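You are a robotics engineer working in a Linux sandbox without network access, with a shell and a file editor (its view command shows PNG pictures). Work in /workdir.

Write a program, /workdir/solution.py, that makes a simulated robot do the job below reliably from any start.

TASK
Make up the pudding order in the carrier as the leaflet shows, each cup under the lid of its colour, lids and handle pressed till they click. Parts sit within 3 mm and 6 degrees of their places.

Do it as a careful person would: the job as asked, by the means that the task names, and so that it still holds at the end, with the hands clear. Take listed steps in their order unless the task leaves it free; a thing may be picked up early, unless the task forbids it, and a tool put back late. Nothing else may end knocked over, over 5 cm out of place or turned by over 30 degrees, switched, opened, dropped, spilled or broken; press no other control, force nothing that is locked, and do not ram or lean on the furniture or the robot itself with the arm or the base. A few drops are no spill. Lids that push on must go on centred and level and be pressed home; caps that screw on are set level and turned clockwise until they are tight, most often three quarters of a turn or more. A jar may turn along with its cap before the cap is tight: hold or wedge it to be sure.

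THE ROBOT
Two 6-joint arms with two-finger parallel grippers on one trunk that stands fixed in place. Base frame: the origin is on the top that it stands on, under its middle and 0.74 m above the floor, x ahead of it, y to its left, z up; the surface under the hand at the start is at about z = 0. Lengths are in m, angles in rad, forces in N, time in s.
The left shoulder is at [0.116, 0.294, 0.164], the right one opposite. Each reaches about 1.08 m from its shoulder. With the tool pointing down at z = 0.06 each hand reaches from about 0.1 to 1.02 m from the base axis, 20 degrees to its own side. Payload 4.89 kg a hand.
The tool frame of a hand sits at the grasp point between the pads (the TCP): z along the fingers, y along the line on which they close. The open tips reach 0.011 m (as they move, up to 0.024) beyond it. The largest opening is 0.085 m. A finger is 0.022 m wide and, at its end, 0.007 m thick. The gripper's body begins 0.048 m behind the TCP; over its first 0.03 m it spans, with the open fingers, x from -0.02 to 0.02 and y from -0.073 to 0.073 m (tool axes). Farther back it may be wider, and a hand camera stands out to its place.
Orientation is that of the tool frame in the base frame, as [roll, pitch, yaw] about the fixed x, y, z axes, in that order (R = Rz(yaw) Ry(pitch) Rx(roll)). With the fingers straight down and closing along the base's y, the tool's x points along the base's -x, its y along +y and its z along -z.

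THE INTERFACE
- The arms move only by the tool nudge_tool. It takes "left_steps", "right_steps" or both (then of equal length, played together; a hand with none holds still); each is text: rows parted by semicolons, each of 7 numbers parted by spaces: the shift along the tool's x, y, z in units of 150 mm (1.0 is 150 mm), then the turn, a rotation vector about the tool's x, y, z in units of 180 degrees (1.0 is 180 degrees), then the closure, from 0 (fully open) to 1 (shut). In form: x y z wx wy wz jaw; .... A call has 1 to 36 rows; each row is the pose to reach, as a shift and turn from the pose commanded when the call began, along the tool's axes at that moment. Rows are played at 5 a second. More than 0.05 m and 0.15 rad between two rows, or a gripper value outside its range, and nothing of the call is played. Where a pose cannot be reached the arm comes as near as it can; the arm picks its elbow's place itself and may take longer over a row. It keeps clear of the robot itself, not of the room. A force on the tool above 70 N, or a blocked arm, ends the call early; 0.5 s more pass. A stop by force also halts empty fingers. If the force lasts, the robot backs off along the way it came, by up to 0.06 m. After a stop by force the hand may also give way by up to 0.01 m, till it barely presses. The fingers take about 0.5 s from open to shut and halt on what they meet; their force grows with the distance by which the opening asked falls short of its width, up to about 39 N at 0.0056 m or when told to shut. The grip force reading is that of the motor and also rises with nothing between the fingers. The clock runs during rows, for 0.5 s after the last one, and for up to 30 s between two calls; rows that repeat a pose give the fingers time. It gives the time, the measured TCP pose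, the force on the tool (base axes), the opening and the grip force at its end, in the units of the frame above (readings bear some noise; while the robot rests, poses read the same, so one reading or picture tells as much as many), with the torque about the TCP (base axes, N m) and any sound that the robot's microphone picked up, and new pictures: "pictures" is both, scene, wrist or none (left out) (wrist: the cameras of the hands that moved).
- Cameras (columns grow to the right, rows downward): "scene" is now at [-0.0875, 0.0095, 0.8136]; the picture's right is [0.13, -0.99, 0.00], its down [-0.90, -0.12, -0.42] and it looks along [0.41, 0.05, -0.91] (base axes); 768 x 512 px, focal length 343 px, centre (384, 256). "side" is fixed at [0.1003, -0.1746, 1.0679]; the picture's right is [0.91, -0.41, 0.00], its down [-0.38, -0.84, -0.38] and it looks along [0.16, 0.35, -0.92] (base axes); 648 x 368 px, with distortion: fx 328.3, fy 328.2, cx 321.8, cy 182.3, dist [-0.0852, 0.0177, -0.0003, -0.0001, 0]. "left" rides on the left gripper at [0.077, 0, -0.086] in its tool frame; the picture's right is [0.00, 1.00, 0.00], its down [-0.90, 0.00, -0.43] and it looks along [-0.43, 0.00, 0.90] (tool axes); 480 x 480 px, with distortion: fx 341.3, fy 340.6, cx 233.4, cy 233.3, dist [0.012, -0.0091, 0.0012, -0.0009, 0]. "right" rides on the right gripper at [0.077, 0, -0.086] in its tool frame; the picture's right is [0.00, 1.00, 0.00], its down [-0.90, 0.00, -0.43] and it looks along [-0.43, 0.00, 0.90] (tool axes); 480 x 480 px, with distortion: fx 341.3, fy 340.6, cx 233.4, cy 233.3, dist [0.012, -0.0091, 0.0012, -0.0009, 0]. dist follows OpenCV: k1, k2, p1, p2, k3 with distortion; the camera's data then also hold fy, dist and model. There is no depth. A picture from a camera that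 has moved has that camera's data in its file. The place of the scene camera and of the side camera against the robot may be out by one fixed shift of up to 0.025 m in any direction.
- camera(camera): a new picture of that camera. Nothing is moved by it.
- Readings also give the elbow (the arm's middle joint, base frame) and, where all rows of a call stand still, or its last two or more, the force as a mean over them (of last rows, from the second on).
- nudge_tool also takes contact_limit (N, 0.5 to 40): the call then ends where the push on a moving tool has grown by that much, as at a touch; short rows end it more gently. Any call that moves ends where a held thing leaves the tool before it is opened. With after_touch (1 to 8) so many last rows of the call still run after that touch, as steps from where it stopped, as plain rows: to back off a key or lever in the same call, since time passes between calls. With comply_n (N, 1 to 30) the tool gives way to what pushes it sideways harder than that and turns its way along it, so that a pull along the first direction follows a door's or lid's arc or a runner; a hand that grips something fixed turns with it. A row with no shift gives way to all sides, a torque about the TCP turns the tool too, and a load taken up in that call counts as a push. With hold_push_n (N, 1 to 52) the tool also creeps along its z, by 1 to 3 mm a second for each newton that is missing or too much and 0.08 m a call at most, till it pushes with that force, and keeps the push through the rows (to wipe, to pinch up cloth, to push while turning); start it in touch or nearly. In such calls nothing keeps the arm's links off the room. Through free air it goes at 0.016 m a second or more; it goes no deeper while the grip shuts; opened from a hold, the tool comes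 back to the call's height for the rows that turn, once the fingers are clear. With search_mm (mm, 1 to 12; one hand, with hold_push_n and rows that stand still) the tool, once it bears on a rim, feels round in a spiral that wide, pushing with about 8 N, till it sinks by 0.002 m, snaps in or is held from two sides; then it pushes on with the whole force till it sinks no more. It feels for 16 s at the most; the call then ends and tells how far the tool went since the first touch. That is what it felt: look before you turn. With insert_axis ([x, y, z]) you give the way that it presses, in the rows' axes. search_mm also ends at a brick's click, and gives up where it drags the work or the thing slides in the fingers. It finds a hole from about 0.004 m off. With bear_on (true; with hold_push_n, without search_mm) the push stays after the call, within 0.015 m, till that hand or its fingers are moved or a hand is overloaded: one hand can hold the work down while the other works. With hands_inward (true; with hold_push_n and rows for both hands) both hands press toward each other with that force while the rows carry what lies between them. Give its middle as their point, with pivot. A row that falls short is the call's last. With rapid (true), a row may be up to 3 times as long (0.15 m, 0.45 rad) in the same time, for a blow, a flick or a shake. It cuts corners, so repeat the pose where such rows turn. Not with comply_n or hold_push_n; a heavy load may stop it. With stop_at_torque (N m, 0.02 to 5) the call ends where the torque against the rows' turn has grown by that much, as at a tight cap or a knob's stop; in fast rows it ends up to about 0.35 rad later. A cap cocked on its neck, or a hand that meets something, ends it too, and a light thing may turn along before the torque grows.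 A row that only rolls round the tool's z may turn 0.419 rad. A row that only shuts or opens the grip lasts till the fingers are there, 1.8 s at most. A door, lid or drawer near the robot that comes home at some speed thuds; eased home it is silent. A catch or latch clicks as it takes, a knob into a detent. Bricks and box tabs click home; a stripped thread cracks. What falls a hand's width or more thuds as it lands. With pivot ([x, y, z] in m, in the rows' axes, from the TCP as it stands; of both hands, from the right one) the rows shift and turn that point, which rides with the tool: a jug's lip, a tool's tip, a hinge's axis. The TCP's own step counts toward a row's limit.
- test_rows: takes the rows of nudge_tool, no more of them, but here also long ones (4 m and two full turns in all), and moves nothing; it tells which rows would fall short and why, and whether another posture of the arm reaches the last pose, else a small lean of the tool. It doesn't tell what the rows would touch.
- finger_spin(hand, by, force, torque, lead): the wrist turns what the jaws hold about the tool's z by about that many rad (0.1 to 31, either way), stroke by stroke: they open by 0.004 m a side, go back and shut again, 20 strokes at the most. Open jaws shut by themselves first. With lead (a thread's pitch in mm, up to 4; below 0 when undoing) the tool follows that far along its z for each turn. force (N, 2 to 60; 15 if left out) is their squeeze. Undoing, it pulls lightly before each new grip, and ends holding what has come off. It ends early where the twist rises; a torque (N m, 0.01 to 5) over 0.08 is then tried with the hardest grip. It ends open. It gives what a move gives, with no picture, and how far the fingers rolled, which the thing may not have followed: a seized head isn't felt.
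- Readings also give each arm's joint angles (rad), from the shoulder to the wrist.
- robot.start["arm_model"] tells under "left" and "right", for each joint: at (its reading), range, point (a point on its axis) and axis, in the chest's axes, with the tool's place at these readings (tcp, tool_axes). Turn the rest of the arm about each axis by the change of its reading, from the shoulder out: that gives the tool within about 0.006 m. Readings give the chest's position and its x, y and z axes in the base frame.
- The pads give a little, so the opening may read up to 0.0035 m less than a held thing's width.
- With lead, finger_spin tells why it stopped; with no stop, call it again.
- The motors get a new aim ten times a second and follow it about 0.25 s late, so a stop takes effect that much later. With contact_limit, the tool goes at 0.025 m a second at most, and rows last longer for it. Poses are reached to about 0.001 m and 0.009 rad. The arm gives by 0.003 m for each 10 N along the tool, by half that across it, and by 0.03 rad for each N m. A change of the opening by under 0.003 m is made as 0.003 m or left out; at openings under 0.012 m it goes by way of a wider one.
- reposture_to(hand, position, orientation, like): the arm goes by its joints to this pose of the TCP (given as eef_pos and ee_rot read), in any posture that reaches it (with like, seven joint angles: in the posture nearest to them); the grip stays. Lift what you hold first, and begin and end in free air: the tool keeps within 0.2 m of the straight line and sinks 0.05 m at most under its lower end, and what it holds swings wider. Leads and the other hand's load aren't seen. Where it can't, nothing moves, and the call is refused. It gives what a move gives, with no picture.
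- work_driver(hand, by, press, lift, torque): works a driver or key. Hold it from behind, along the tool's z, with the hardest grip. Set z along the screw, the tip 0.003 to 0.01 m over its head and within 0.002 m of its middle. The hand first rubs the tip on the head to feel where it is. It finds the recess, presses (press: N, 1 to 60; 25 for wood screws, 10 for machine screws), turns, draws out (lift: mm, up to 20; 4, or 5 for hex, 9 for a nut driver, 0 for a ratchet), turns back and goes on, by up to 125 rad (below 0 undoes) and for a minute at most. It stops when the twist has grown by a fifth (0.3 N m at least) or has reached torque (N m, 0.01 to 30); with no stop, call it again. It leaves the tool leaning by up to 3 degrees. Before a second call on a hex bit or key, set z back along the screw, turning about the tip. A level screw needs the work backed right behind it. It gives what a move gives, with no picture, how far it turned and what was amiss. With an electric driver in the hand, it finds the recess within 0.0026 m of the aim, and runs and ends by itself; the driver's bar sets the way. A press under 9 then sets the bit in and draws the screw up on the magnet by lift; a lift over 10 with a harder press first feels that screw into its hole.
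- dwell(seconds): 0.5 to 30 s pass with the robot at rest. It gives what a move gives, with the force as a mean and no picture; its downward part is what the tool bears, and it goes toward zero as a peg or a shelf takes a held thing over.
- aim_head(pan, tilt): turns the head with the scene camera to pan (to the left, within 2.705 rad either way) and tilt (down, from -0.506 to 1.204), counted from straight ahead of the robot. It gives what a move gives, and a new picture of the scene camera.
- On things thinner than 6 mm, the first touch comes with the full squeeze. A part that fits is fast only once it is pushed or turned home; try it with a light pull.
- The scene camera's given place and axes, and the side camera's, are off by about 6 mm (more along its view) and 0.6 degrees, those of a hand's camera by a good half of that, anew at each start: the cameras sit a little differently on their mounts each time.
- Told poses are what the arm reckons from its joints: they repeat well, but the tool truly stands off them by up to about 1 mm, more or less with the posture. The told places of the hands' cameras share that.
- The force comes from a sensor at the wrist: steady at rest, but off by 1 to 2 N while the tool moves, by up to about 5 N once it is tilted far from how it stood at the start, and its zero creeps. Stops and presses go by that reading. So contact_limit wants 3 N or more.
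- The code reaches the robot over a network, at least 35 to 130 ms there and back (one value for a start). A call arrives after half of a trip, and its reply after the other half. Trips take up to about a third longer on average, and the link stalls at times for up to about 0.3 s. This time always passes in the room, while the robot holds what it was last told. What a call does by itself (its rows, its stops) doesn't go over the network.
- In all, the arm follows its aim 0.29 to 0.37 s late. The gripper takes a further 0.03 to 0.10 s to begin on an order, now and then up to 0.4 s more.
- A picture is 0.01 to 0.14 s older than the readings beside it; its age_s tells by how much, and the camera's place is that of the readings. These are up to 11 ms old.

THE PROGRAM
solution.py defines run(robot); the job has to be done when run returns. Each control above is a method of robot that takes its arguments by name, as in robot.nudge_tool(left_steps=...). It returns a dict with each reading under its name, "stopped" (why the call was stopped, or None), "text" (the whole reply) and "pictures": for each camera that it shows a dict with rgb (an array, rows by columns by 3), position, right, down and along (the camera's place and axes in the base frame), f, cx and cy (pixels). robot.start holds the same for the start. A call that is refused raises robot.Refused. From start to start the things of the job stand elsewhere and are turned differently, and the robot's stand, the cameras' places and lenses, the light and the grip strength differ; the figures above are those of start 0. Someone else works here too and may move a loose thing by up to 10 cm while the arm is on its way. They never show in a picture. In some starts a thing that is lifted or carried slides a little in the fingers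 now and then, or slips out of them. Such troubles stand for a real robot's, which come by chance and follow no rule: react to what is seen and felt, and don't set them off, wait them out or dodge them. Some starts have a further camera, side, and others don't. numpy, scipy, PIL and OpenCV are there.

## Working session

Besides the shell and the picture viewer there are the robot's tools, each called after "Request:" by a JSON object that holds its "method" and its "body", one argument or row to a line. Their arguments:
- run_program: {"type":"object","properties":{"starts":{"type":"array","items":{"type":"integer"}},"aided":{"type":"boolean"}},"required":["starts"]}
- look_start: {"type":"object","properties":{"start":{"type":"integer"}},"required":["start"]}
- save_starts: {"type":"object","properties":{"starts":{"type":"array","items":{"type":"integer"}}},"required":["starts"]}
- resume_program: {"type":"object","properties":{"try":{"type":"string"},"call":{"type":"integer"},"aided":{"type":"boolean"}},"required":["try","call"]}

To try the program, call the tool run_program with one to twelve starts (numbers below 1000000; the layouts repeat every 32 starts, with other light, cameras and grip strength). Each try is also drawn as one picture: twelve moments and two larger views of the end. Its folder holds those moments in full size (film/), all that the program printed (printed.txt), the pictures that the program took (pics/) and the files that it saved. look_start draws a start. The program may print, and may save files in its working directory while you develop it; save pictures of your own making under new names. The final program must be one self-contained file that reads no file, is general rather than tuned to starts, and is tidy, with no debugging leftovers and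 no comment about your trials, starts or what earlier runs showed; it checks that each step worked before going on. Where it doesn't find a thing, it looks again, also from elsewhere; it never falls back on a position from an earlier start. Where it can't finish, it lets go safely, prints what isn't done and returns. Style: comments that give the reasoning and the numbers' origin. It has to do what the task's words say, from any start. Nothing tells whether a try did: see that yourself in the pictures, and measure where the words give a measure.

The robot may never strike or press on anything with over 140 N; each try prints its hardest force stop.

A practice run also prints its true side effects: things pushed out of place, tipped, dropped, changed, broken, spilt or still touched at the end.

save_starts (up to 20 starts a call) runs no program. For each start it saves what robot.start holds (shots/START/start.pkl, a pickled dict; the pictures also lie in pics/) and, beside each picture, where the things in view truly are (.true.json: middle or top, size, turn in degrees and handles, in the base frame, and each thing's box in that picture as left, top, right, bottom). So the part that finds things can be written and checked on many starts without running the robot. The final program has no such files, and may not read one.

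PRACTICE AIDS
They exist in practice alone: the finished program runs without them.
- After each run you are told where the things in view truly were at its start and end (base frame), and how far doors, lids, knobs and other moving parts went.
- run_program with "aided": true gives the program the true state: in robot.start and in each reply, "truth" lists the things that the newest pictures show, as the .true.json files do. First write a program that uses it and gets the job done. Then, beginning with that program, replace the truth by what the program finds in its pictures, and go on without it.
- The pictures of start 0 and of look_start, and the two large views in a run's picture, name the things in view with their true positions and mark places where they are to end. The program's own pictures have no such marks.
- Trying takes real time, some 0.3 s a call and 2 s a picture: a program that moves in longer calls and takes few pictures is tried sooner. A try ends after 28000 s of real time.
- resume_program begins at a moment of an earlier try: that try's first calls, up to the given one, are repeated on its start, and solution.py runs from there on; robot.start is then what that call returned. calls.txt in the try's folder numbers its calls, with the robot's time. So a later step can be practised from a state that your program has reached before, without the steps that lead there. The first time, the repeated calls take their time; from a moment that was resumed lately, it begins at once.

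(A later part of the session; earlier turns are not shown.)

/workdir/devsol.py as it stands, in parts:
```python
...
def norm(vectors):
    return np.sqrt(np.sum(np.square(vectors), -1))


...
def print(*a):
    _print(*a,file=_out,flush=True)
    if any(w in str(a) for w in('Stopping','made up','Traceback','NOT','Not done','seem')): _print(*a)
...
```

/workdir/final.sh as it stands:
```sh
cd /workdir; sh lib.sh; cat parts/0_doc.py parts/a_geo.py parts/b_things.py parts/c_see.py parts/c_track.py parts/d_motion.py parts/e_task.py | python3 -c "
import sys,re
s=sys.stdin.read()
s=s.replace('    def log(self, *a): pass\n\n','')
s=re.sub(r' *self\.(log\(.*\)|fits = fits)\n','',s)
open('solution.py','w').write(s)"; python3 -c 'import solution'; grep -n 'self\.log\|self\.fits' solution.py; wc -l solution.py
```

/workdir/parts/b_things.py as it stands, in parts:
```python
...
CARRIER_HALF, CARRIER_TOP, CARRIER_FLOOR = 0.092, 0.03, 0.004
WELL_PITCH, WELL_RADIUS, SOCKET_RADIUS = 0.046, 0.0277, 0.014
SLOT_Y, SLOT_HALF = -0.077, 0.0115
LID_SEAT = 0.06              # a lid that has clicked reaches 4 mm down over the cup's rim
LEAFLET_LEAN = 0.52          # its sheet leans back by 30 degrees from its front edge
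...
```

Request:
{"method": "run_program", "body": {
  "starts": [220,221,222,223,224,225,226,227,228,229,230,231]
}}

```text
start 220: the program ran to its end; ended at 593 s after 330 calls; force stops 0; side effects: none; picture: runs/021_start220/film.png
truly, at the start (base frame, m): cup carrier middle [0.351, 0.108, 0.015], turned 1.0 degrees; mango pudding cup middle [0.133, 0.237, 0.03], turned 144.0 degrees; matcha pudding cup middle [0.243, 0.319, 0.03], turned 66.0 degrees; berry pudding cup middle [0.116, 0.003, 0.03], turned 79.0 degrees; cocoa pudding cup middle [0.353, 0.336, 0.03], turned 106.0 degrees; spoon pack middle [0.371, 0.426, 0.044], turned -112.0 degrees; yellow pudding lid middle [0.469, -0.266, 0.008], turned 68.0 degrees; green pudding lid middle [0.143, -0.106, 0.008], turned -178.0 degrees; pink pudding lid middle [0.288, -0.112, 0.008], turned -59.0 degrees; brown pudding lid middle [0.422, -0.075, 0.008], turned -128.0 degrees; carrier handle middle [0.207, -0.265, 0.011], turned -73.0 degrees; order leaflet middle [0.638, 0.094, 0.133], turned -96.0 degrees
truly, at the end (base frame, m): cup carrier middle [0.352, 0.109, 0.015], turned 0.0 degrees; mango pudding cup middle [0.306, 0.155, 0.034], turned -173.0 degrees; matcha pudding cup middle [0.398, 0.155, 0.034], turned 44.0 degrees; berry pudding cup middle [0.307, 0.063, 0.034], turned -2.0 degrees; cocoa pudding cup middle [0.399, 0.063, 0.034], turned 53.0 degrees; spoon pack middle [0.353, 0.031, 0.048], turned -180.0 degrees; yellow pudding lid middle [0.306, 0.155, 0.068], turned -158.0 degrees; green pudding lid middle [0.398, 0.155, 0.068], turned -73.0 degrees; pink pudding lid middle [0.307, 0.063, 0.068], turned -144.0 degrees; brown pudding lid middle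 [0.399, 0.063, 0.068], turned -132.0 degrees; carrier handle middle [0.352, 0.109, 0.064], turned -180.0 degrees
The order is made up.

start 221: the program ran to its end; ended at 609 s after 312 calls; force stops 0; side effects: none; picture: runs/021_start221/film.png
truly, at the start (base frame, m): cup carrier middle [0.351, 0.024, 0.015], turned -98.0 degrees; mango pudding cup middle [0.418, 0.244, 0.03], turned 132.0 degrees; matcha pudding cup middle [0.298, 0.51, 0.03], turned 10.0 degrees; berry pudding cup middle [0.117, 0.006, 0.03], turned -56.0 degrees; cocoa pudding cup middle [0.162, 0.236, 0.03], turned -87.0 degrees; spoon pack middle [0.269, 0.333, 0.044], turned -98.0 degrees; yellow pudding lid middle [0.442, -0.42, 0.008], turned -4.0 degrees; green pudding lid middle [0.323, -0.463, 0.008], turned 26.0 degrees; pink pudding lid middle [0.306, -0.215, 0.008], turned 72.0 degrees; brown pudding lid middle [0.41, -0.179, 0.008], turned -67.0 degrees; carrier handle middle [0.197, -0.259, 0.011], turned -1.0 degrees; order leaflet middle [0.613, -0.035, 0.133], turned -86.0 degrees; handle holder middle [0.31, -0.365, 0.01], turned 90.0 degrees
truly, at the end (base frame, m): cup carrier middle [0.351, 0.024, 0.015], turned -98.0 degrees; mango pudding cup middle [0.403, 0.063, 0.034], turned 155.0 degrees; matcha pudding cup middle [0.391, -0.028, 0.034], turned -71.0 degrees; berry pudding cup middle [0.311, 0.075, 0.034], turned 7.0 degrees; cocoa pudding cup middle [0.3, -0.016, 0.034], turned 46.0 degrees; spoon pack middle [0.276, 0.033, 0.048], turned 82.0 degrees; yellow pudding lid middle [0.403, 0.063, 0.068], turned 59.0 degrees; green pudding lid middle [0.391, -0.028, 0.068], turned 23.0 degrees; pink pudding lid middle [0.311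, 0.075, 0.068], turned -178.0 degrees; brown pudding lid middle [0.3, -0.016, 0.068], turned 119.0 degrees; carrier handle middle [0.351, 0.024, 0.064], turned 83.0 degrees
The order is made up.

start 222: the program ran to its end; ended at 594 s after 303 calls; force stops 0; side effects: none; picture: runs/021_start222/film.png
truly, at the start (base frame, m): cup carrier middle [0.213, 0.015, 0.015], turned -90.0 degrees; mango pudding cup middle [0.145, 0.246, 0.03], turned -51.0 degrees; matcha pudding cup middle [0.308, 0.192, 0.03], turned -167.0 degrees; berry pudding cup middle [0.432, 0.206, 0.03], turned -11.0 degrees; cocoa pudding cup middle [0.42, 0.299, 0.03], turned -113.0 degrees; spoon pack middle [0.341, 0.35, 0.044], turned -64.0 degrees; yellow pudding lid middle [0.458, -0.336, 0.008], turned -127.0 degrees; green pudding lid middle [0.404, -0.191, 0.008], turned 93.0 degrees; pink pudding lid middle [0.186, -0.387, 0.008], turned 28.0 degrees; brown pudding lid middle [0.107, -0.242, 0.008], turned 179.0 degrees; carrier handle middle [0.289, -0.198, 0.011], turned 17.0 degrees; order leaflet middle [0.617, -0.035, 0.133], turned -84.0 degrees; handle holder middle [0.31, -0.365, 0.01], turned 90.0 degrees
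truly, at the end (base frame, m): cup carrier middle [0.214, 0.016, 0.015], turned -90.0 degrees; mango pudding cup middle [0.26, 0.062, 0.034], turned -73.0 degrees; matcha pudding cup middle [0.26, -0.03, 0.034], turned 170.0 degrees; berry pudding cup middle [0.168, 0.062, 0.034], turned -177.0 degrees; cocoa pudding cup middle [0.168, -0.029, 0.034], turned 108.0 degrees; spoon pack middle [0.136, 0.016, 0.048], turned -90.0 degrees; yellow pudding lid middle [0.26, 0.062, 0.068], turned -82.0 degrees; green pudding lid middle [0.26, -0.03, 0.068], turned 49.0 degrees; pink pudding lid middle [0.168, 0.062, 0.068], turned -10.0 degrees; brown pudding lid middle [0.168, -0.029, 0.068], turned 112.0 degrees; carrier handle middle [0.214, 0.016, 0.064], turned -90.0 degrees
The order is made up.

start 223: the program ran to its end; ended at 684 s after 329 calls; force stops 0; side effects: none; picture: runs/021_start223/film.png
truly, at the start (base frame, m): cup carrier middle [0.315, 0.01, 0.015], turned -90.0 degrees; mango pudding cup middle [0.126, 0.033, 0.03], turned 148.0 degrees; matcha pudding cup middle [0.407, 0.474, 0.03], turned -40.0 degrees; berry pudding cup middle [0.469, 0.225, 0.03], turned 21.0 degrees; cocoa pudding cup middle [0.345, 0.157, 0.03], turned 68.0 degrees; spoon pack middle [0.43, 0.383, 0.044], turned -77.0 degrees; yellow pudding lid middle [0.472, -0.284, 0.008], turned 77.0 degrees; green pudding lid middle [0.27, -0.234, 0.008], turned -16.0 degrees; pink pudding lid middle [0.171, -0.303, 0.008], turned 163.0 degrees; brown pudding lid middle [0.447, -0.147, 0.008], turned -118.0 degrees; carrier handle middle [0.33, -0.477, 0.011], turned 67.0 degrees; order leaflet middle [0.638, -0.034, 0.133], turned -92.0 degrees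; handle holder middle [0.31, -0.365, 0.01], turned 90.0 degrees
truly, at the end (base frame, m): cup carrier middle [0.315, 0.011, 0.015], turned -90.0 degrees; mango pudding cup middle [0.362, 0.057, 0.034], turned 129.0 degrees; matcha pudding cup middle [0.361, -0.036, 0.034], turned -127.0 degrees; berry pudding cup middle [0.268, 0.057, 0.034], turned -172.0 degrees; cocoa pudding cup middle [0.268, -0.035, 0.034], turned -18.0 degrees; spoon pack middle [0.238, 0.011, 0.048], turned 90.0 degrees; yellow pudding lid middle [0.362, 0.057, 0.068], turned 117.0 degrees; green pudding lid middle [0.361, -0.036, 0.068], turned 1.0 degrees; pink pudding lid middle [0.268, 0.057, 0.068], turned 18.0 degrees; brown pudding lid middle [0.268, -0.035, 0.068], turned 66.0 degrees; carrier handle middle [0.315, 0.011, 0.064], turned -90.0 degrees
The order is made up.

start 224: the program ran to its end; ended at 861 s after 428 calls; force stops 0; side effects: none; picture: runs/021_start224/film.png
truly, at the start (base frame, m): cup carrier middle [0.342, 0.109, 0.015], turned -101.0 degrees; mango pudding cup middle [0.227, 0.289, 0.03], turned -114.0 degrees; matcha pudding cup middle [0.21, 0.386, 0.03], turned -25.0 degrees; berry pudding cup middle [0.396, 0.391, 0.03], turned 23.0 degrees; cocoa pudding cup middle [0.416, 0.282, 0.03], turned -80.0 degrees; spoon pack middle [0.195, 0.496, 0.044], turned -105.0 degrees; yellow pudding lid middle [0.136, 0.049, 0.008], turned 157.0 degrees; green pudding lid middle [0.282, -0.085, 0.008], turned -108.0 degrees; pink pudding lid middle [0.166, -0.083, 0.008], turned -124.0 degrees; brown pudding lid middle [0.15, -0.288, 0.008], turned 41.0 degrees; carrier handle middle [0.413, -0.156, 0.011], turned 179.0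 degrees; order leaflet middle [0.603, 0.113, 0.133], turned -82.0 degrees; handle holder middle [0.31, -0.265, 0.01], turned 90.0 degrees
truly, at the end (base frame, m): cup carrier middle [0.341, 0.108, 0.015], turned -101.0 degrees; mango pudding cup middle [0.395, 0.145, 0.034], turned -147.0 degrees; matcha pudding cup middle [0.378, 0.054, 0.034], turned -173.0 degrees; berry pudding cup middle [0.304, 0.162, 0.034], turned 119.0 degrees; cocoa pudding cup middle [0.287, 0.072, 0.034], turned 136.0 degrees; spoon pack middle [0.265, 0.122, 0.048], turned -101.0 degrees; yellow pudding lid middle [0.395, 0.145, 0.068], turned -149.0 degrees; green pudding lid middle [0.378, 0.054, 0.068], turned -103.0 degrees; pink pudding lid middle [0.304, 0.162, 0.068], turned -68.0 degrees; brown pudding lid middle [0.287, 0.072, 0.068], turned -29.0 degrees; carrier handle middle [0.341, 0.108, 0.064], turned -101.0 degrees
Trying again: the green cup slipped out of the right hand.
Trying again: the spoon pack slipped out of the left hand.
The order is made up.

start 225: the program ran to its end; ended at 671 s after 341 calls; force stops 0; side effects: none; picture: runs/021_start225/film.png
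truly, at the start (base frame, m): cup carrier middle [0.372, 0.102, 0.015], turned -14.0 degrees; mango pudding cup middle [0.284, 0.4, 0.03], turned 69.0 degrees; matcha pudding cup middle [0.432, 0.371, 0.03], turned -111.0 degrees; berry pudding cup middle [0.283, 0.27, 0.03], turned -80.0 degrees; cocoa pudding cup middle [0.255, 0.554, 0.03], turned -139.0 degrees; spoon pack middle [0.185, 0.407, 0.044], turned -83.0 degrees; yellow pudding lid middle [0.233, -0.374, 0.008], turned -151.0 degrees; green pudding lid middle [0.283, -0.073, 0.008], turned 91.0 degrees; pink pudding lid middle [0.178, -0.243, 0.008], turned -154.0 degrees; brown pudding lid middle [0.165, 0.04, 0.008], turned -117.0 degrees; carrier handle middle [0.507, -0.198, 0.011], turned -153.0 degrees; order leaflet middle [0.606, 0.188, 0.133], turned -92.0 degrees; handle holder middle [0.31, -0.265, 0.01], turned 90.0 degrees
truly, at the end (base frame, m): cup carrier middle [0.373, 0.101, 0.015], turned -14.0 degrees; mango pudding cup middle [0.34, 0.157, 0.034], turned 107.0 degrees; matcha pudding cup middle [0.427, 0.134, 0.034], turned -104.0 degrees; berry pudding cup middle [0.316, 0.068, 0.034], turned 47.0 degrees; cocoa pudding cup middle [0.406, 0.045, 0.034], turned 178.0 degrees; spoon pack middle [0.355, 0.026, 0.048], turned 166.0 degrees; yellow pudding lid middle [0.34, 0.157, 0.068], turned 20.0 degrees; green pudding lid middle [0.427, 0.134, 0.068], turned 169.0 degrees; pink pudding lid middle [0.316, 0.068, 0.068], turned 138.0 degrees; brown pudding lid middle [0.406, 0.045, 0.068], turned -110.0 degrees; carrier handle middle [0.373, 0.101, 0.064], turned -14.0 degrees
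Trying again: there is no room for the fingers at the spoon pack.
The order is made up.

start 226: the program ran to its end; ended at 707 s after 351 calls; force stops 0; side effects: none; picture: runs/021_start226/film.png
truly, at the start (base frame, m): cup carrier middle [0.182, 0.102, 0.015], turned -10.0 degrees; mango pudding cup middle [0.245, 0.543, 0.03], turned 83.0 degrees; matcha pudding cup middle [0.432, 0.24, 0.03], turned -42.0 degrees; berry pudding cup middle [0.44, 0.089, 0.03], turned 84.0 degrees; cocoa pudding cup middle [0.061, 0.267, 0.03], turned -147.0 degrees; spoon pack middle [0.428, 0.365, 0.044], turned -115.0 degrees; yellow pudding lid middle [0.364, -0.157, 0.008], turned 110.0 degrees; green pudding lid middle [0.255, -0.06, 0.008], turned 90.0 degrees; pink pudding lid middle [0.217, -0.201, 0.008], turned -172.0 degrees; brown pudding lid middle [0.358, -0.004, 0.008], turned 164.0 degrees; carrier handle middle [0.249, -0.314, 0.011], turned -93.0 degrees; order leaflet middle [0.652, 0.088, 0.133], turned -93.0 degrees; handle holder middle [0.31, -0.265, 0.01], turned 90.0 degrees
truly, at the end (base frame, m): cup carrier middle [0.182, 0.103, 0.015], turned -10.0 degrees; mango pudding cup middle [0.145, 0.157, 0.034], turned -25.0 degrees; matcha pudding cup middle [0.235, 0.141, 0.034], turned -35.0 degrees; berry pudding cup middle [0.129, 0.064, 0.034], turned -18.0 degrees; cocoa pudding cup middle [0.219, 0.049, 0.034], turned 97.0 degrees; spoon pack middle [0.169, 0.027, 0.048], turned 170.0 degrees; yellow pudding lid middle [0.145, 0.157, 0.068], turned -160.0 degrees; green pudding lid middle [0.235, 0.141, 0.068], turned 95.0 degrees; pink pudding lid middle [0.129, 0.064, 0.068], turned 123.0 degrees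; brown pudding lid middle [0.219, 0.049, 0.068], turned 157.0 degrees; carrier handle middle [0.182, 0.103, 0.064], turned -9.0 degrees
The order is made up.

start 227: the program ran to its end; ended at 667 s after 324 calls; force stops 0; side effects: none; picture: runs/021_start227/film.png
truly, at the start (base frame, m): cup carrier middle [0.209, 0.149, 0.015], turned 73.0 degrees; mango pudding cup middle [0.407, 0.116, 0.03], turned -104.0 degrees; matcha pudding cup middle [0.198, 0.393, 0.03], turned -79.0 degrees; berry pudding cup middle [0.358, 0.338, 0.03], turned -18.0 degrees; cocoa pudding cup middle [0.463, 0.424, 0.03], turned -158.0 degrees; spoon pack middle [0.305, 0.439, 0.044], turned -95.0 degrees; yellow pudding lid middle [0.423, -0.169, 0.008], turned -154.0 degrees; green pudding lid middle [0.205, -0.054, 0.008], turned -5.0 degrees; pink pudding lid middle [0.209, -0.215, 0.008], turned 66.0 degrees; brown pudding lid middle [0.38, -0.043, 0.008], turned 66.0 degrees; carrier handle middle [0.128, -0.191, 0.012], turned 126.0 degrees; order leaflet middle [0.613, 0.142, 0.133], turned -90.0 degrees
truly, at the end (base frame, m): cup carrier middle [0.21, 0.15, 0.015], turned 73.0 degrees; mango pudding cup middle [0.153, 0.118, 0.034], turned 139.0 degrees; matcha pudding cup middle [0.179, 0.206, 0.034], turned -107.0 degrees; berry pudding cup middle [0.242, 0.092, 0.034], turned -68.0 degrees; cocoa pudding cup middle [0.268, 0.181, 0.034], turned -163.0 degrees; spoon pack middle [0.284, 0.129, 0.048], turned -107.0 degrees; yellow pudding lid middle [0.153, 0.118, 0.068], turned 21.0 degrees; green pudding lid middle [0.179, 0.206, 0.068], turned 56.0 degrees; pink pudding lid middle [0.242, 0.092, 0.068], turned 88.0 degrees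; brown pudding lid middle [0.268, 0.181, 0.068], turned 141.0 degrees; carrier handle middle [0.21, 0.15, 0.064], turned -106.0 degrees
The order is made up.

start 228: the program ran to its end; ended at 693 s after 342 calls; force stops 0; side effects: none; picture: runs/021_start228/film.png
truly, at the start (base frame, m): cup carrier middle [0.342, -0.065, 0.015], turned -98.0 degrees; mango pudding cup middle [0.11, 0.275, 0.03], turned -50.0 degrees; matcha pudding cup middle [0.43, 0.094, 0.03], turned -178.0 degrees; berry pudding cup middle [0.38, 0.228, 0.03], turned -53.0 degrees; cocoa pudding cup middle [0.275, 0.095, 0.03], turned -13.0 degrees; spoon pack middle [0.294, 0.285, 0.044], turned -88.0 degrees; yellow pudding lid middle [0.345, -0.268, 0.008], turned 59.0 degrees; green pudding lid middle [0.152, -0.177, 0.008], turned 154.0 degrees; pink pudding lid middle [0.452, -0.246, 0.008], turned 166.0 degrees; brown pudding lid middle [0.17, -0.335, 0.008], turned -136.0 degrees; carrier handle middle [0.48, -0.462, 0.011], turned 109.0 degrees; order leaflet middle [0.627, -0.102, 0.133], turned -95.0 degrees; handle holder middle [0.31, -0.465, 0.01], turned 90.0 degrees
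truly, at the end (base frame, m): cup carrier middle [0.343, -0.065, 0.015], turned -99.0 degrees; mango pudding cup middle [0.395, -0.025, 0.034], turned -80.0 degrees; matcha pudding cup middle [0.381, -0.117, 0.034], turned 156.0 degrees; berry pudding cup middle [0.304, -0.012, 0.034], turned 72.0 degrees; cocoa pudding cup middle [0.29, -0.103, 0.034], turned -94.0 degrees; spoon pack middle [0.266, -0.053, 0.048], turned -99.0 degrees; yellow pudding lid middle [0.395, -0.025, 0.068], turned 93.0 degrees; green pudding lid middle [0.381, -0.117, 0.068], turned 169.0 degrees; pink pudding lid middle [0.304, -0.012, 0.068], turned -83.0 degrees; brown pudding lid middle [0.29, -0.103, 0.068], turned -138.0 degrees; carrier handle middle [0.343, -0.065, 0.064], turned -98.0 degrees
Trying again: the yellow cup is not where it was.
The order is made up.

start 229: the program ran to its end; ended at 676 s after 348 calls; force stops 0; side effects: none; picture: runs/021_start229/film.png
truly, at the start (base frame, m): cup carrier middle [0.346, 0.126, 0.015], turned 170.0 degrees; matcha pudding cup middle [0.319, 0.317, 0.03], turned 162.0 degrees; berry pudding cup middle [0.423, 0.411, 0.03], turned 166.0 degrees; cocoa pudding cup middle [0.363, 0.556, 0.03], turned 96.0 degrees; spoon pack middle [0.442, 0.486, 0.044], turned -70.0 degrees; yellow pudding lid middle [0.145, -0.229, 0.008], turned 168.0 degrees; green pudding lid middle [0.281, -0.053, 0.008], turned -145.0 degrees; pink pudding lid middle [0.537, -0.171, 0.008], turned -88.0 degrees; brown pudding lid middle [0.091, 0.077, 0.008], turned -88.0 degrees; carrier handle middle [0.348, -0.284, 0.011], turned 155.0 degrees; order leaflet middle [0.643, 0.135, 0.133], turned -94.0 degrees;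 handle holder middle [0.31, -0.265, 0.01], turned 90.0 degrees
truly, at the end (base frame, m): cup carrier middle [0.346, 0.125, 0.015], turned 170.0 degrees; mango pudding cup middle [0.384, 0.072, 0.034], turned 139.0 degrees; matcha pudding cup middle [0.292, 0.087, 0.034], turned -58.0 degrees; berry pudding cup middle [0.4, 0.163, 0.034], turned 156.0 degrees; cocoa pudding cup middle [0.308, 0.177, 0.034], turned 161.0 degrees; spoon pack middle [0.359, 0.2, 0.048], turned -9.0 degrees; yellow pudding lid middle [0.384, 0.072, 0.068], turned -170.0 degrees; green pudding lid middle [0.292, 0.087, 0.068], turned 128.0 degrees; pink pudding lid middle [0.4, 0.163, 0.068], turned -60.0 degrees; brown pudding lid middle [0.308, 0.177, 0.068], turned -156.0 degrees; carrier handle middle [0.346, 0.125, 0.064], turned -9.0 degrees
The order is made up.

start 230: the program ran to its end; ended at 802 s after 383 calls; force stops 0; side effects: none; picture: runs/021_start230/film.png
truly, at the start (base frame, m): cup carrier middle [0.314, -0.003, 0.015], turned -90.0 degrees; mango pudding cup middle [0.143, 0.067, 0.03], turned 79.0 degrees; matcha pudding cup middle [0.326, 0.495, 0.03], turned -22.0 degrees; berry pudding cup middle [0.35, 0.227, 0.03], turned -3.0 degrees; cocoa pudding cup middle [0.419, 0.358, 0.03], turned -129.0 degrees; spoon pack middle [0.228, 0.364, 0.044], turned -68.0 degrees; yellow pudding lid middle [0.393, -0.22, 0.008], turned 39.0 degrees; green pudding lid middle [0.157, -0.135, 0.008], turned 106.0 degrees; pink pudding lid middle [0.103, -0.234, 0.008], turned -6.0 degrees; brown pudding lid middle [0.475, -0.001, 0.008], turned -93.0 degrees; carrier handle middle [0.219, -0.37, 0.011], turned -166.0 degrees;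 order leaflet middle [0.646, -0.06, 0.133], turned -84.0 degrees
truly, at the end (base frame, m): cup carrier middle [0.315, -0.003, 0.015], turned -90.0 degrees; mango pudding cup middle [0.361, 0.043, 0.034], turned 37.0 degrees; matcha pudding cup middle [0.36, -0.048, 0.034], turned -113.0 degrees; berry pudding cup middle [0.268, 0.042, 0.034], turned 59.0 degrees; cocoa pudding cup middle [0.27, -0.05, 0.034], turned 100.0 degrees; spoon pack middle [0.238, -0.004, 0.048], turned 90.0 degrees; yellow pudding lid middle [0.361, 0.043, 0.068], turned 68.0 degrees; green pudding lid middle [0.36, -0.048, 0.068], turned 120.0 degrees; pink pudding lid middle [0.268, 0.042, 0.068], turned -165.0 degrees; brown pudding lid middle [0.27, -0.05, 0.068], turned -174.0 degrees; carrier handle middle [0.315, -0.003, 0.064], turned 90.0 degrees
Trying again: the pink cup is not where it was.
The order is made up.

start 231: the program ran to its end; ended at 625 s after 321 calls; force stops 0; side effects: none; picture: runs/021_start231/film.png
truly, at the start (base frame, m): cup carrier middle [0.292, 0.046, 0.015], turned -88.0 degrees; mango pudding cup middle [0.31, 0.217, 0.03], turned 152.0 degrees; matcha pudding cup middle [0.479, 0.087, 0.03], turned 27.0 degrees; berry pudding cup middle [0.248, 0.324, 0.03], turned -178.0 degrees; cocoa pudding cup middle [0.367, 0.348, 0.03], turned 22.0 degrees; spoon pack middle [0.223, 0.423, 0.044], turned -114.0 degrees; yellow pudding lid middle [0.466, -0.037, 0.008], turned -87.0 degrees; green pudding lid middle [0.133, -0.003, 0.008], turned 83.0 degrees; pink pudding lid middle [0.309, -0.148, 0.008], turned -156.0 degrees; brown pudding lid middle [0.415, -0.218, 0.008], turned 3.0 degrees; carrier handle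 middle [0.083, -0.157, 0.011], turned -146.0 degrees; order leaflet middle [0.641, -0.015, 0.133], turned -89.0 degrees; handle holder middle [0.31, -0.315, 0.01], turned 90.0 degrees
truly, at the end (base frame, m): cup carrier middle [0.292, 0.047, 0.015], turned -88.0 degrees; mango pudding cup middle [0.336, 0.096, 0.034], turned 144.0 degrees; matcha pudding cup middle [0.341, 0.004, 0.034], turned 12.0 degrees; berry pudding cup middle [0.244, 0.092, 0.034], turned -118.0 degrees; cocoa pudding cup middle [0.248, 0.0, 0.034], turned -119.0 degrees; spoon pack middle [0.215, 0.043, 0.048], turned 93.0 degrees; yellow pudding lid middle [0.336, 0.096, 0.068], turned -73.0 degrees; green pudding lid middle [0.341, 0.004, 0.068], turned 89.0 degrees; pink pudding lid middle [0.244, 0.092, 0.068], turned -58.0 degrees; brown pudding lid middle [0.248, 0.0, 0.068], turned -158.0 degrees; carrier handle middle [0.292, 0.047, 0.064], turned -87.0 degrees
The order is made up.
```

```bash
cd /workdir && cat > meas.py <<'E'
import sys,numpy as np
# start; carrier x y turn; four cups x y (lids were reported at the same x y); spoons x y turn; handle x y turn   (mm, degrees)
for line in sys.stdin:
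    v=list(map(float,line.split()))
    if not v: continue
    c=np.array(v[1:3]);a=np.radians(v[3]);R=np.array([[np.cos(a),-np.sin(a)],[np.sin(a),np.cos(a)]])
    want=np.array([(-46,46),(46,46),(-46,-46),(46,-46),(0,-77),(0,0)])@R.T+c
    got=np.array(v[4:12]+v[12:14]+v[15:17]).reshape(-1,2)
    e=np.linalg.norm(got-want,axis=1);t=[abs((x-v[3]+90)%180-90) for x in (v[14],v[17])]
    print(int(v[0]),'mm',e.round(1),'deg',t,'OK' if e.max()<3 and max(t)<6 else 'CHECK')
E
python3 meas.py <<'E'
220 352 109 0 306 155 398 155 307 63 399 63 353 31 -180 352 109 -180
221 351 24 -98 403 63 391 -28 311 75 300 -16 276 33 82 351 24 83
222 214 16 -90 260 62 260 -30 168 62 168 -29 136 16 -90 214 16 -90
223 315 11 -90 362 57 361 -36 268 57 268 -35 238 11 90 315 11 -90
224 341 108 -101 395 145 378 54 304 162 287 72 265 122 -101 341 108 -101
225 373 101 -14 340 157 427 134 316 68 406 45 355 26 166 373 101 -14
226 182 103 -10 145 157 235 141 129 64 219 49 169 27 170 182 103 -9
227 210 150 73 153 118 179 206 242 92 268 181 284 129 -107 210 150 -106
228 343 -65 -99 395 -25 381 -117 304 -12 290 -103 266 -53 -99 343 -65 -98
229 346 125 170 384 72 292 87 400 163 308 177 359 200 -9 346 125 -9
230 315 -3 -90 361 43 360 -48 268 42 270 -50 238 -4 90 315 -3 90
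231 292 47 -88 336 96 341 4 244 92 248 0 215 43 93 292 47 -87
E
```

```text
220 mm [0.  0.  1.  1.  1.4 0. ] deg [0.0, 0.0] OK
221 mm [0.2 0.9 1.3 1.3 2.1 0. ] deg [0.0, 1.0] OK
222 mm [0. 0. 0. 1. 1. 0.] deg [0.0, 0.0] OK
223 mm [1. 1. 1. 1. 0. 0.] deg [0.0, 0.0] OK
224 mm [0.6 0.6 0.6 0.4 0.8 0. ] deg [0.0, 0.0] OK
225 mm [0.6 1.8 1.3 0.6 0.7 0. ] deg [0.0, 0.0] OK
226 mm [0.8 0.7 1.7 0.8 0.4 0. ] deg [0.0, 1.0] OK
227 mm [1.5 1.5 1.6 0.7 1.6 0. ] deg [0.0, 1.0] OK
228 mm [1.9 0.7 0.8 0.4 0.9 0. ] deg [0.0, 1.0] OK
229 mm [0.7 1.  1.  1.5 0.9 0. ] deg [1.0, 1.0] OK
230 mm [0.  1.4 1.4 1.4 1.  0. ] deg [0.0, 0.0] OK
231 mm [1.5 2.  0.8 0.7 1.3 0. ] deg [1.0, 1.0] OK
```

View /workdir/runs/021_start224/film.png

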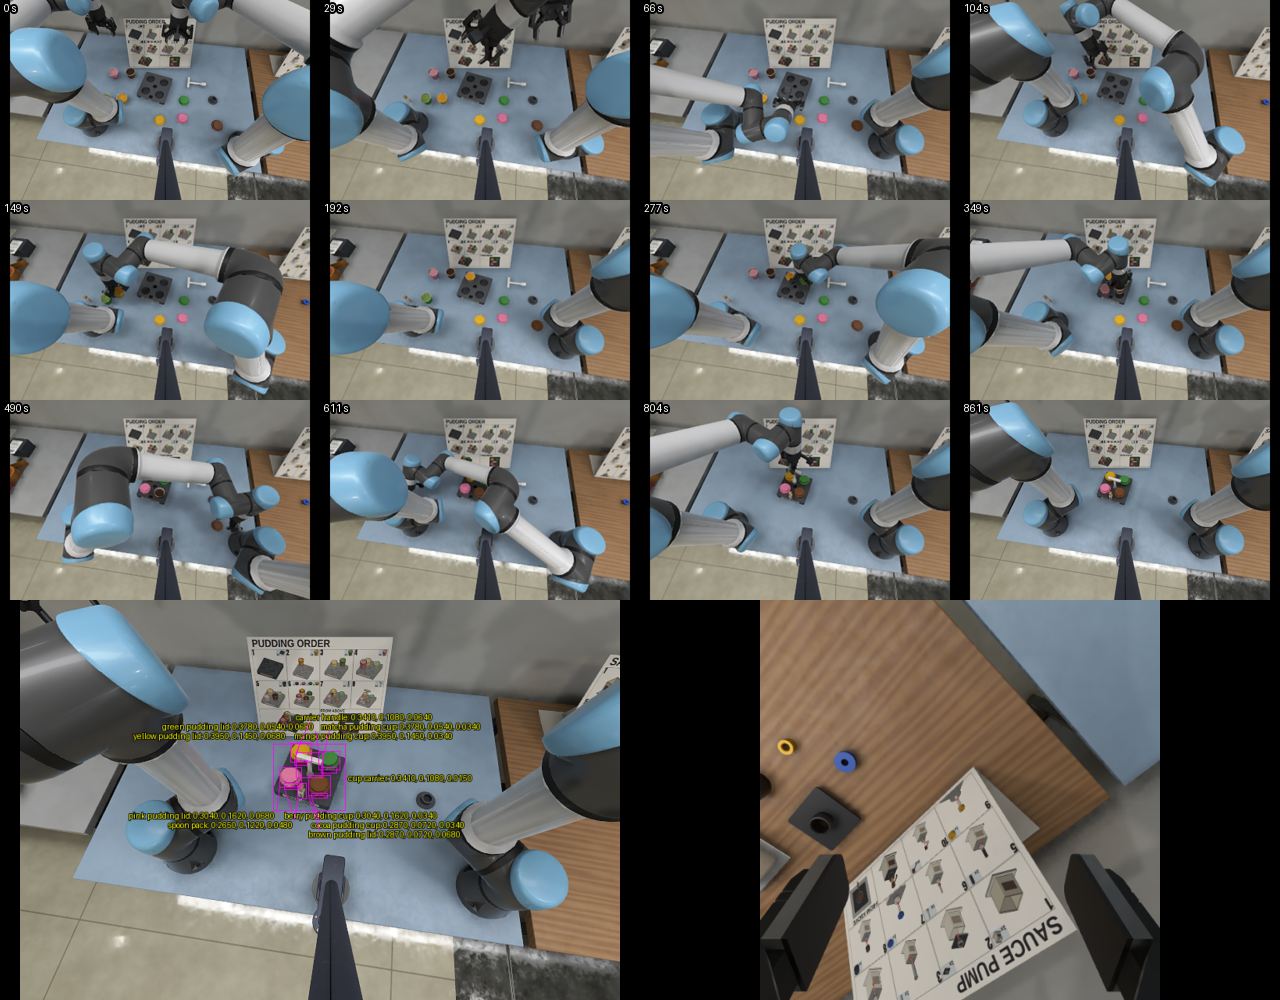

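```bash
cd /workdir && python3 - <<'E'
p='parts/b_things.py';s=open(p).read()
a="WELL_PITCH, WELL_RADIUS, SOCKET_RADIUS = 0.046, 0.0277, 0.014\nSLOT_Y, SLOT_HALF = -0.077, 0.0115\n"
assert a in s
s=s.replace(a,"WELL_PITCH = 0.046           # from its middle to each cup's well, along x and along y\nSLOT_Y = -0.077              # from its middle to the slot for the spoons\n")
open(p,'w').write(s)
E
sh final.sh; diff solution.py old/solution_final_c7.py; cp solution.py old/solution_final_c7b.py; md5sum solution.py
```

```text
1893 solution.py
215,216c215,216
< WELL_PITCH = 0.046           # from its middle to each cup's well, along x and along y
< SLOT_Y = -0.077              # from its middle to the slot for the spoons
---
> WELL_PITCH, WELL_RADIUS, SOCKET_RADIUS = 0.046, 0.0277, 0.014
> SLOT_Y, SLOT_HALF = -0.077, 0.0115
5be5910c74959903608ed6ec4b9a19b6  solution.py
```

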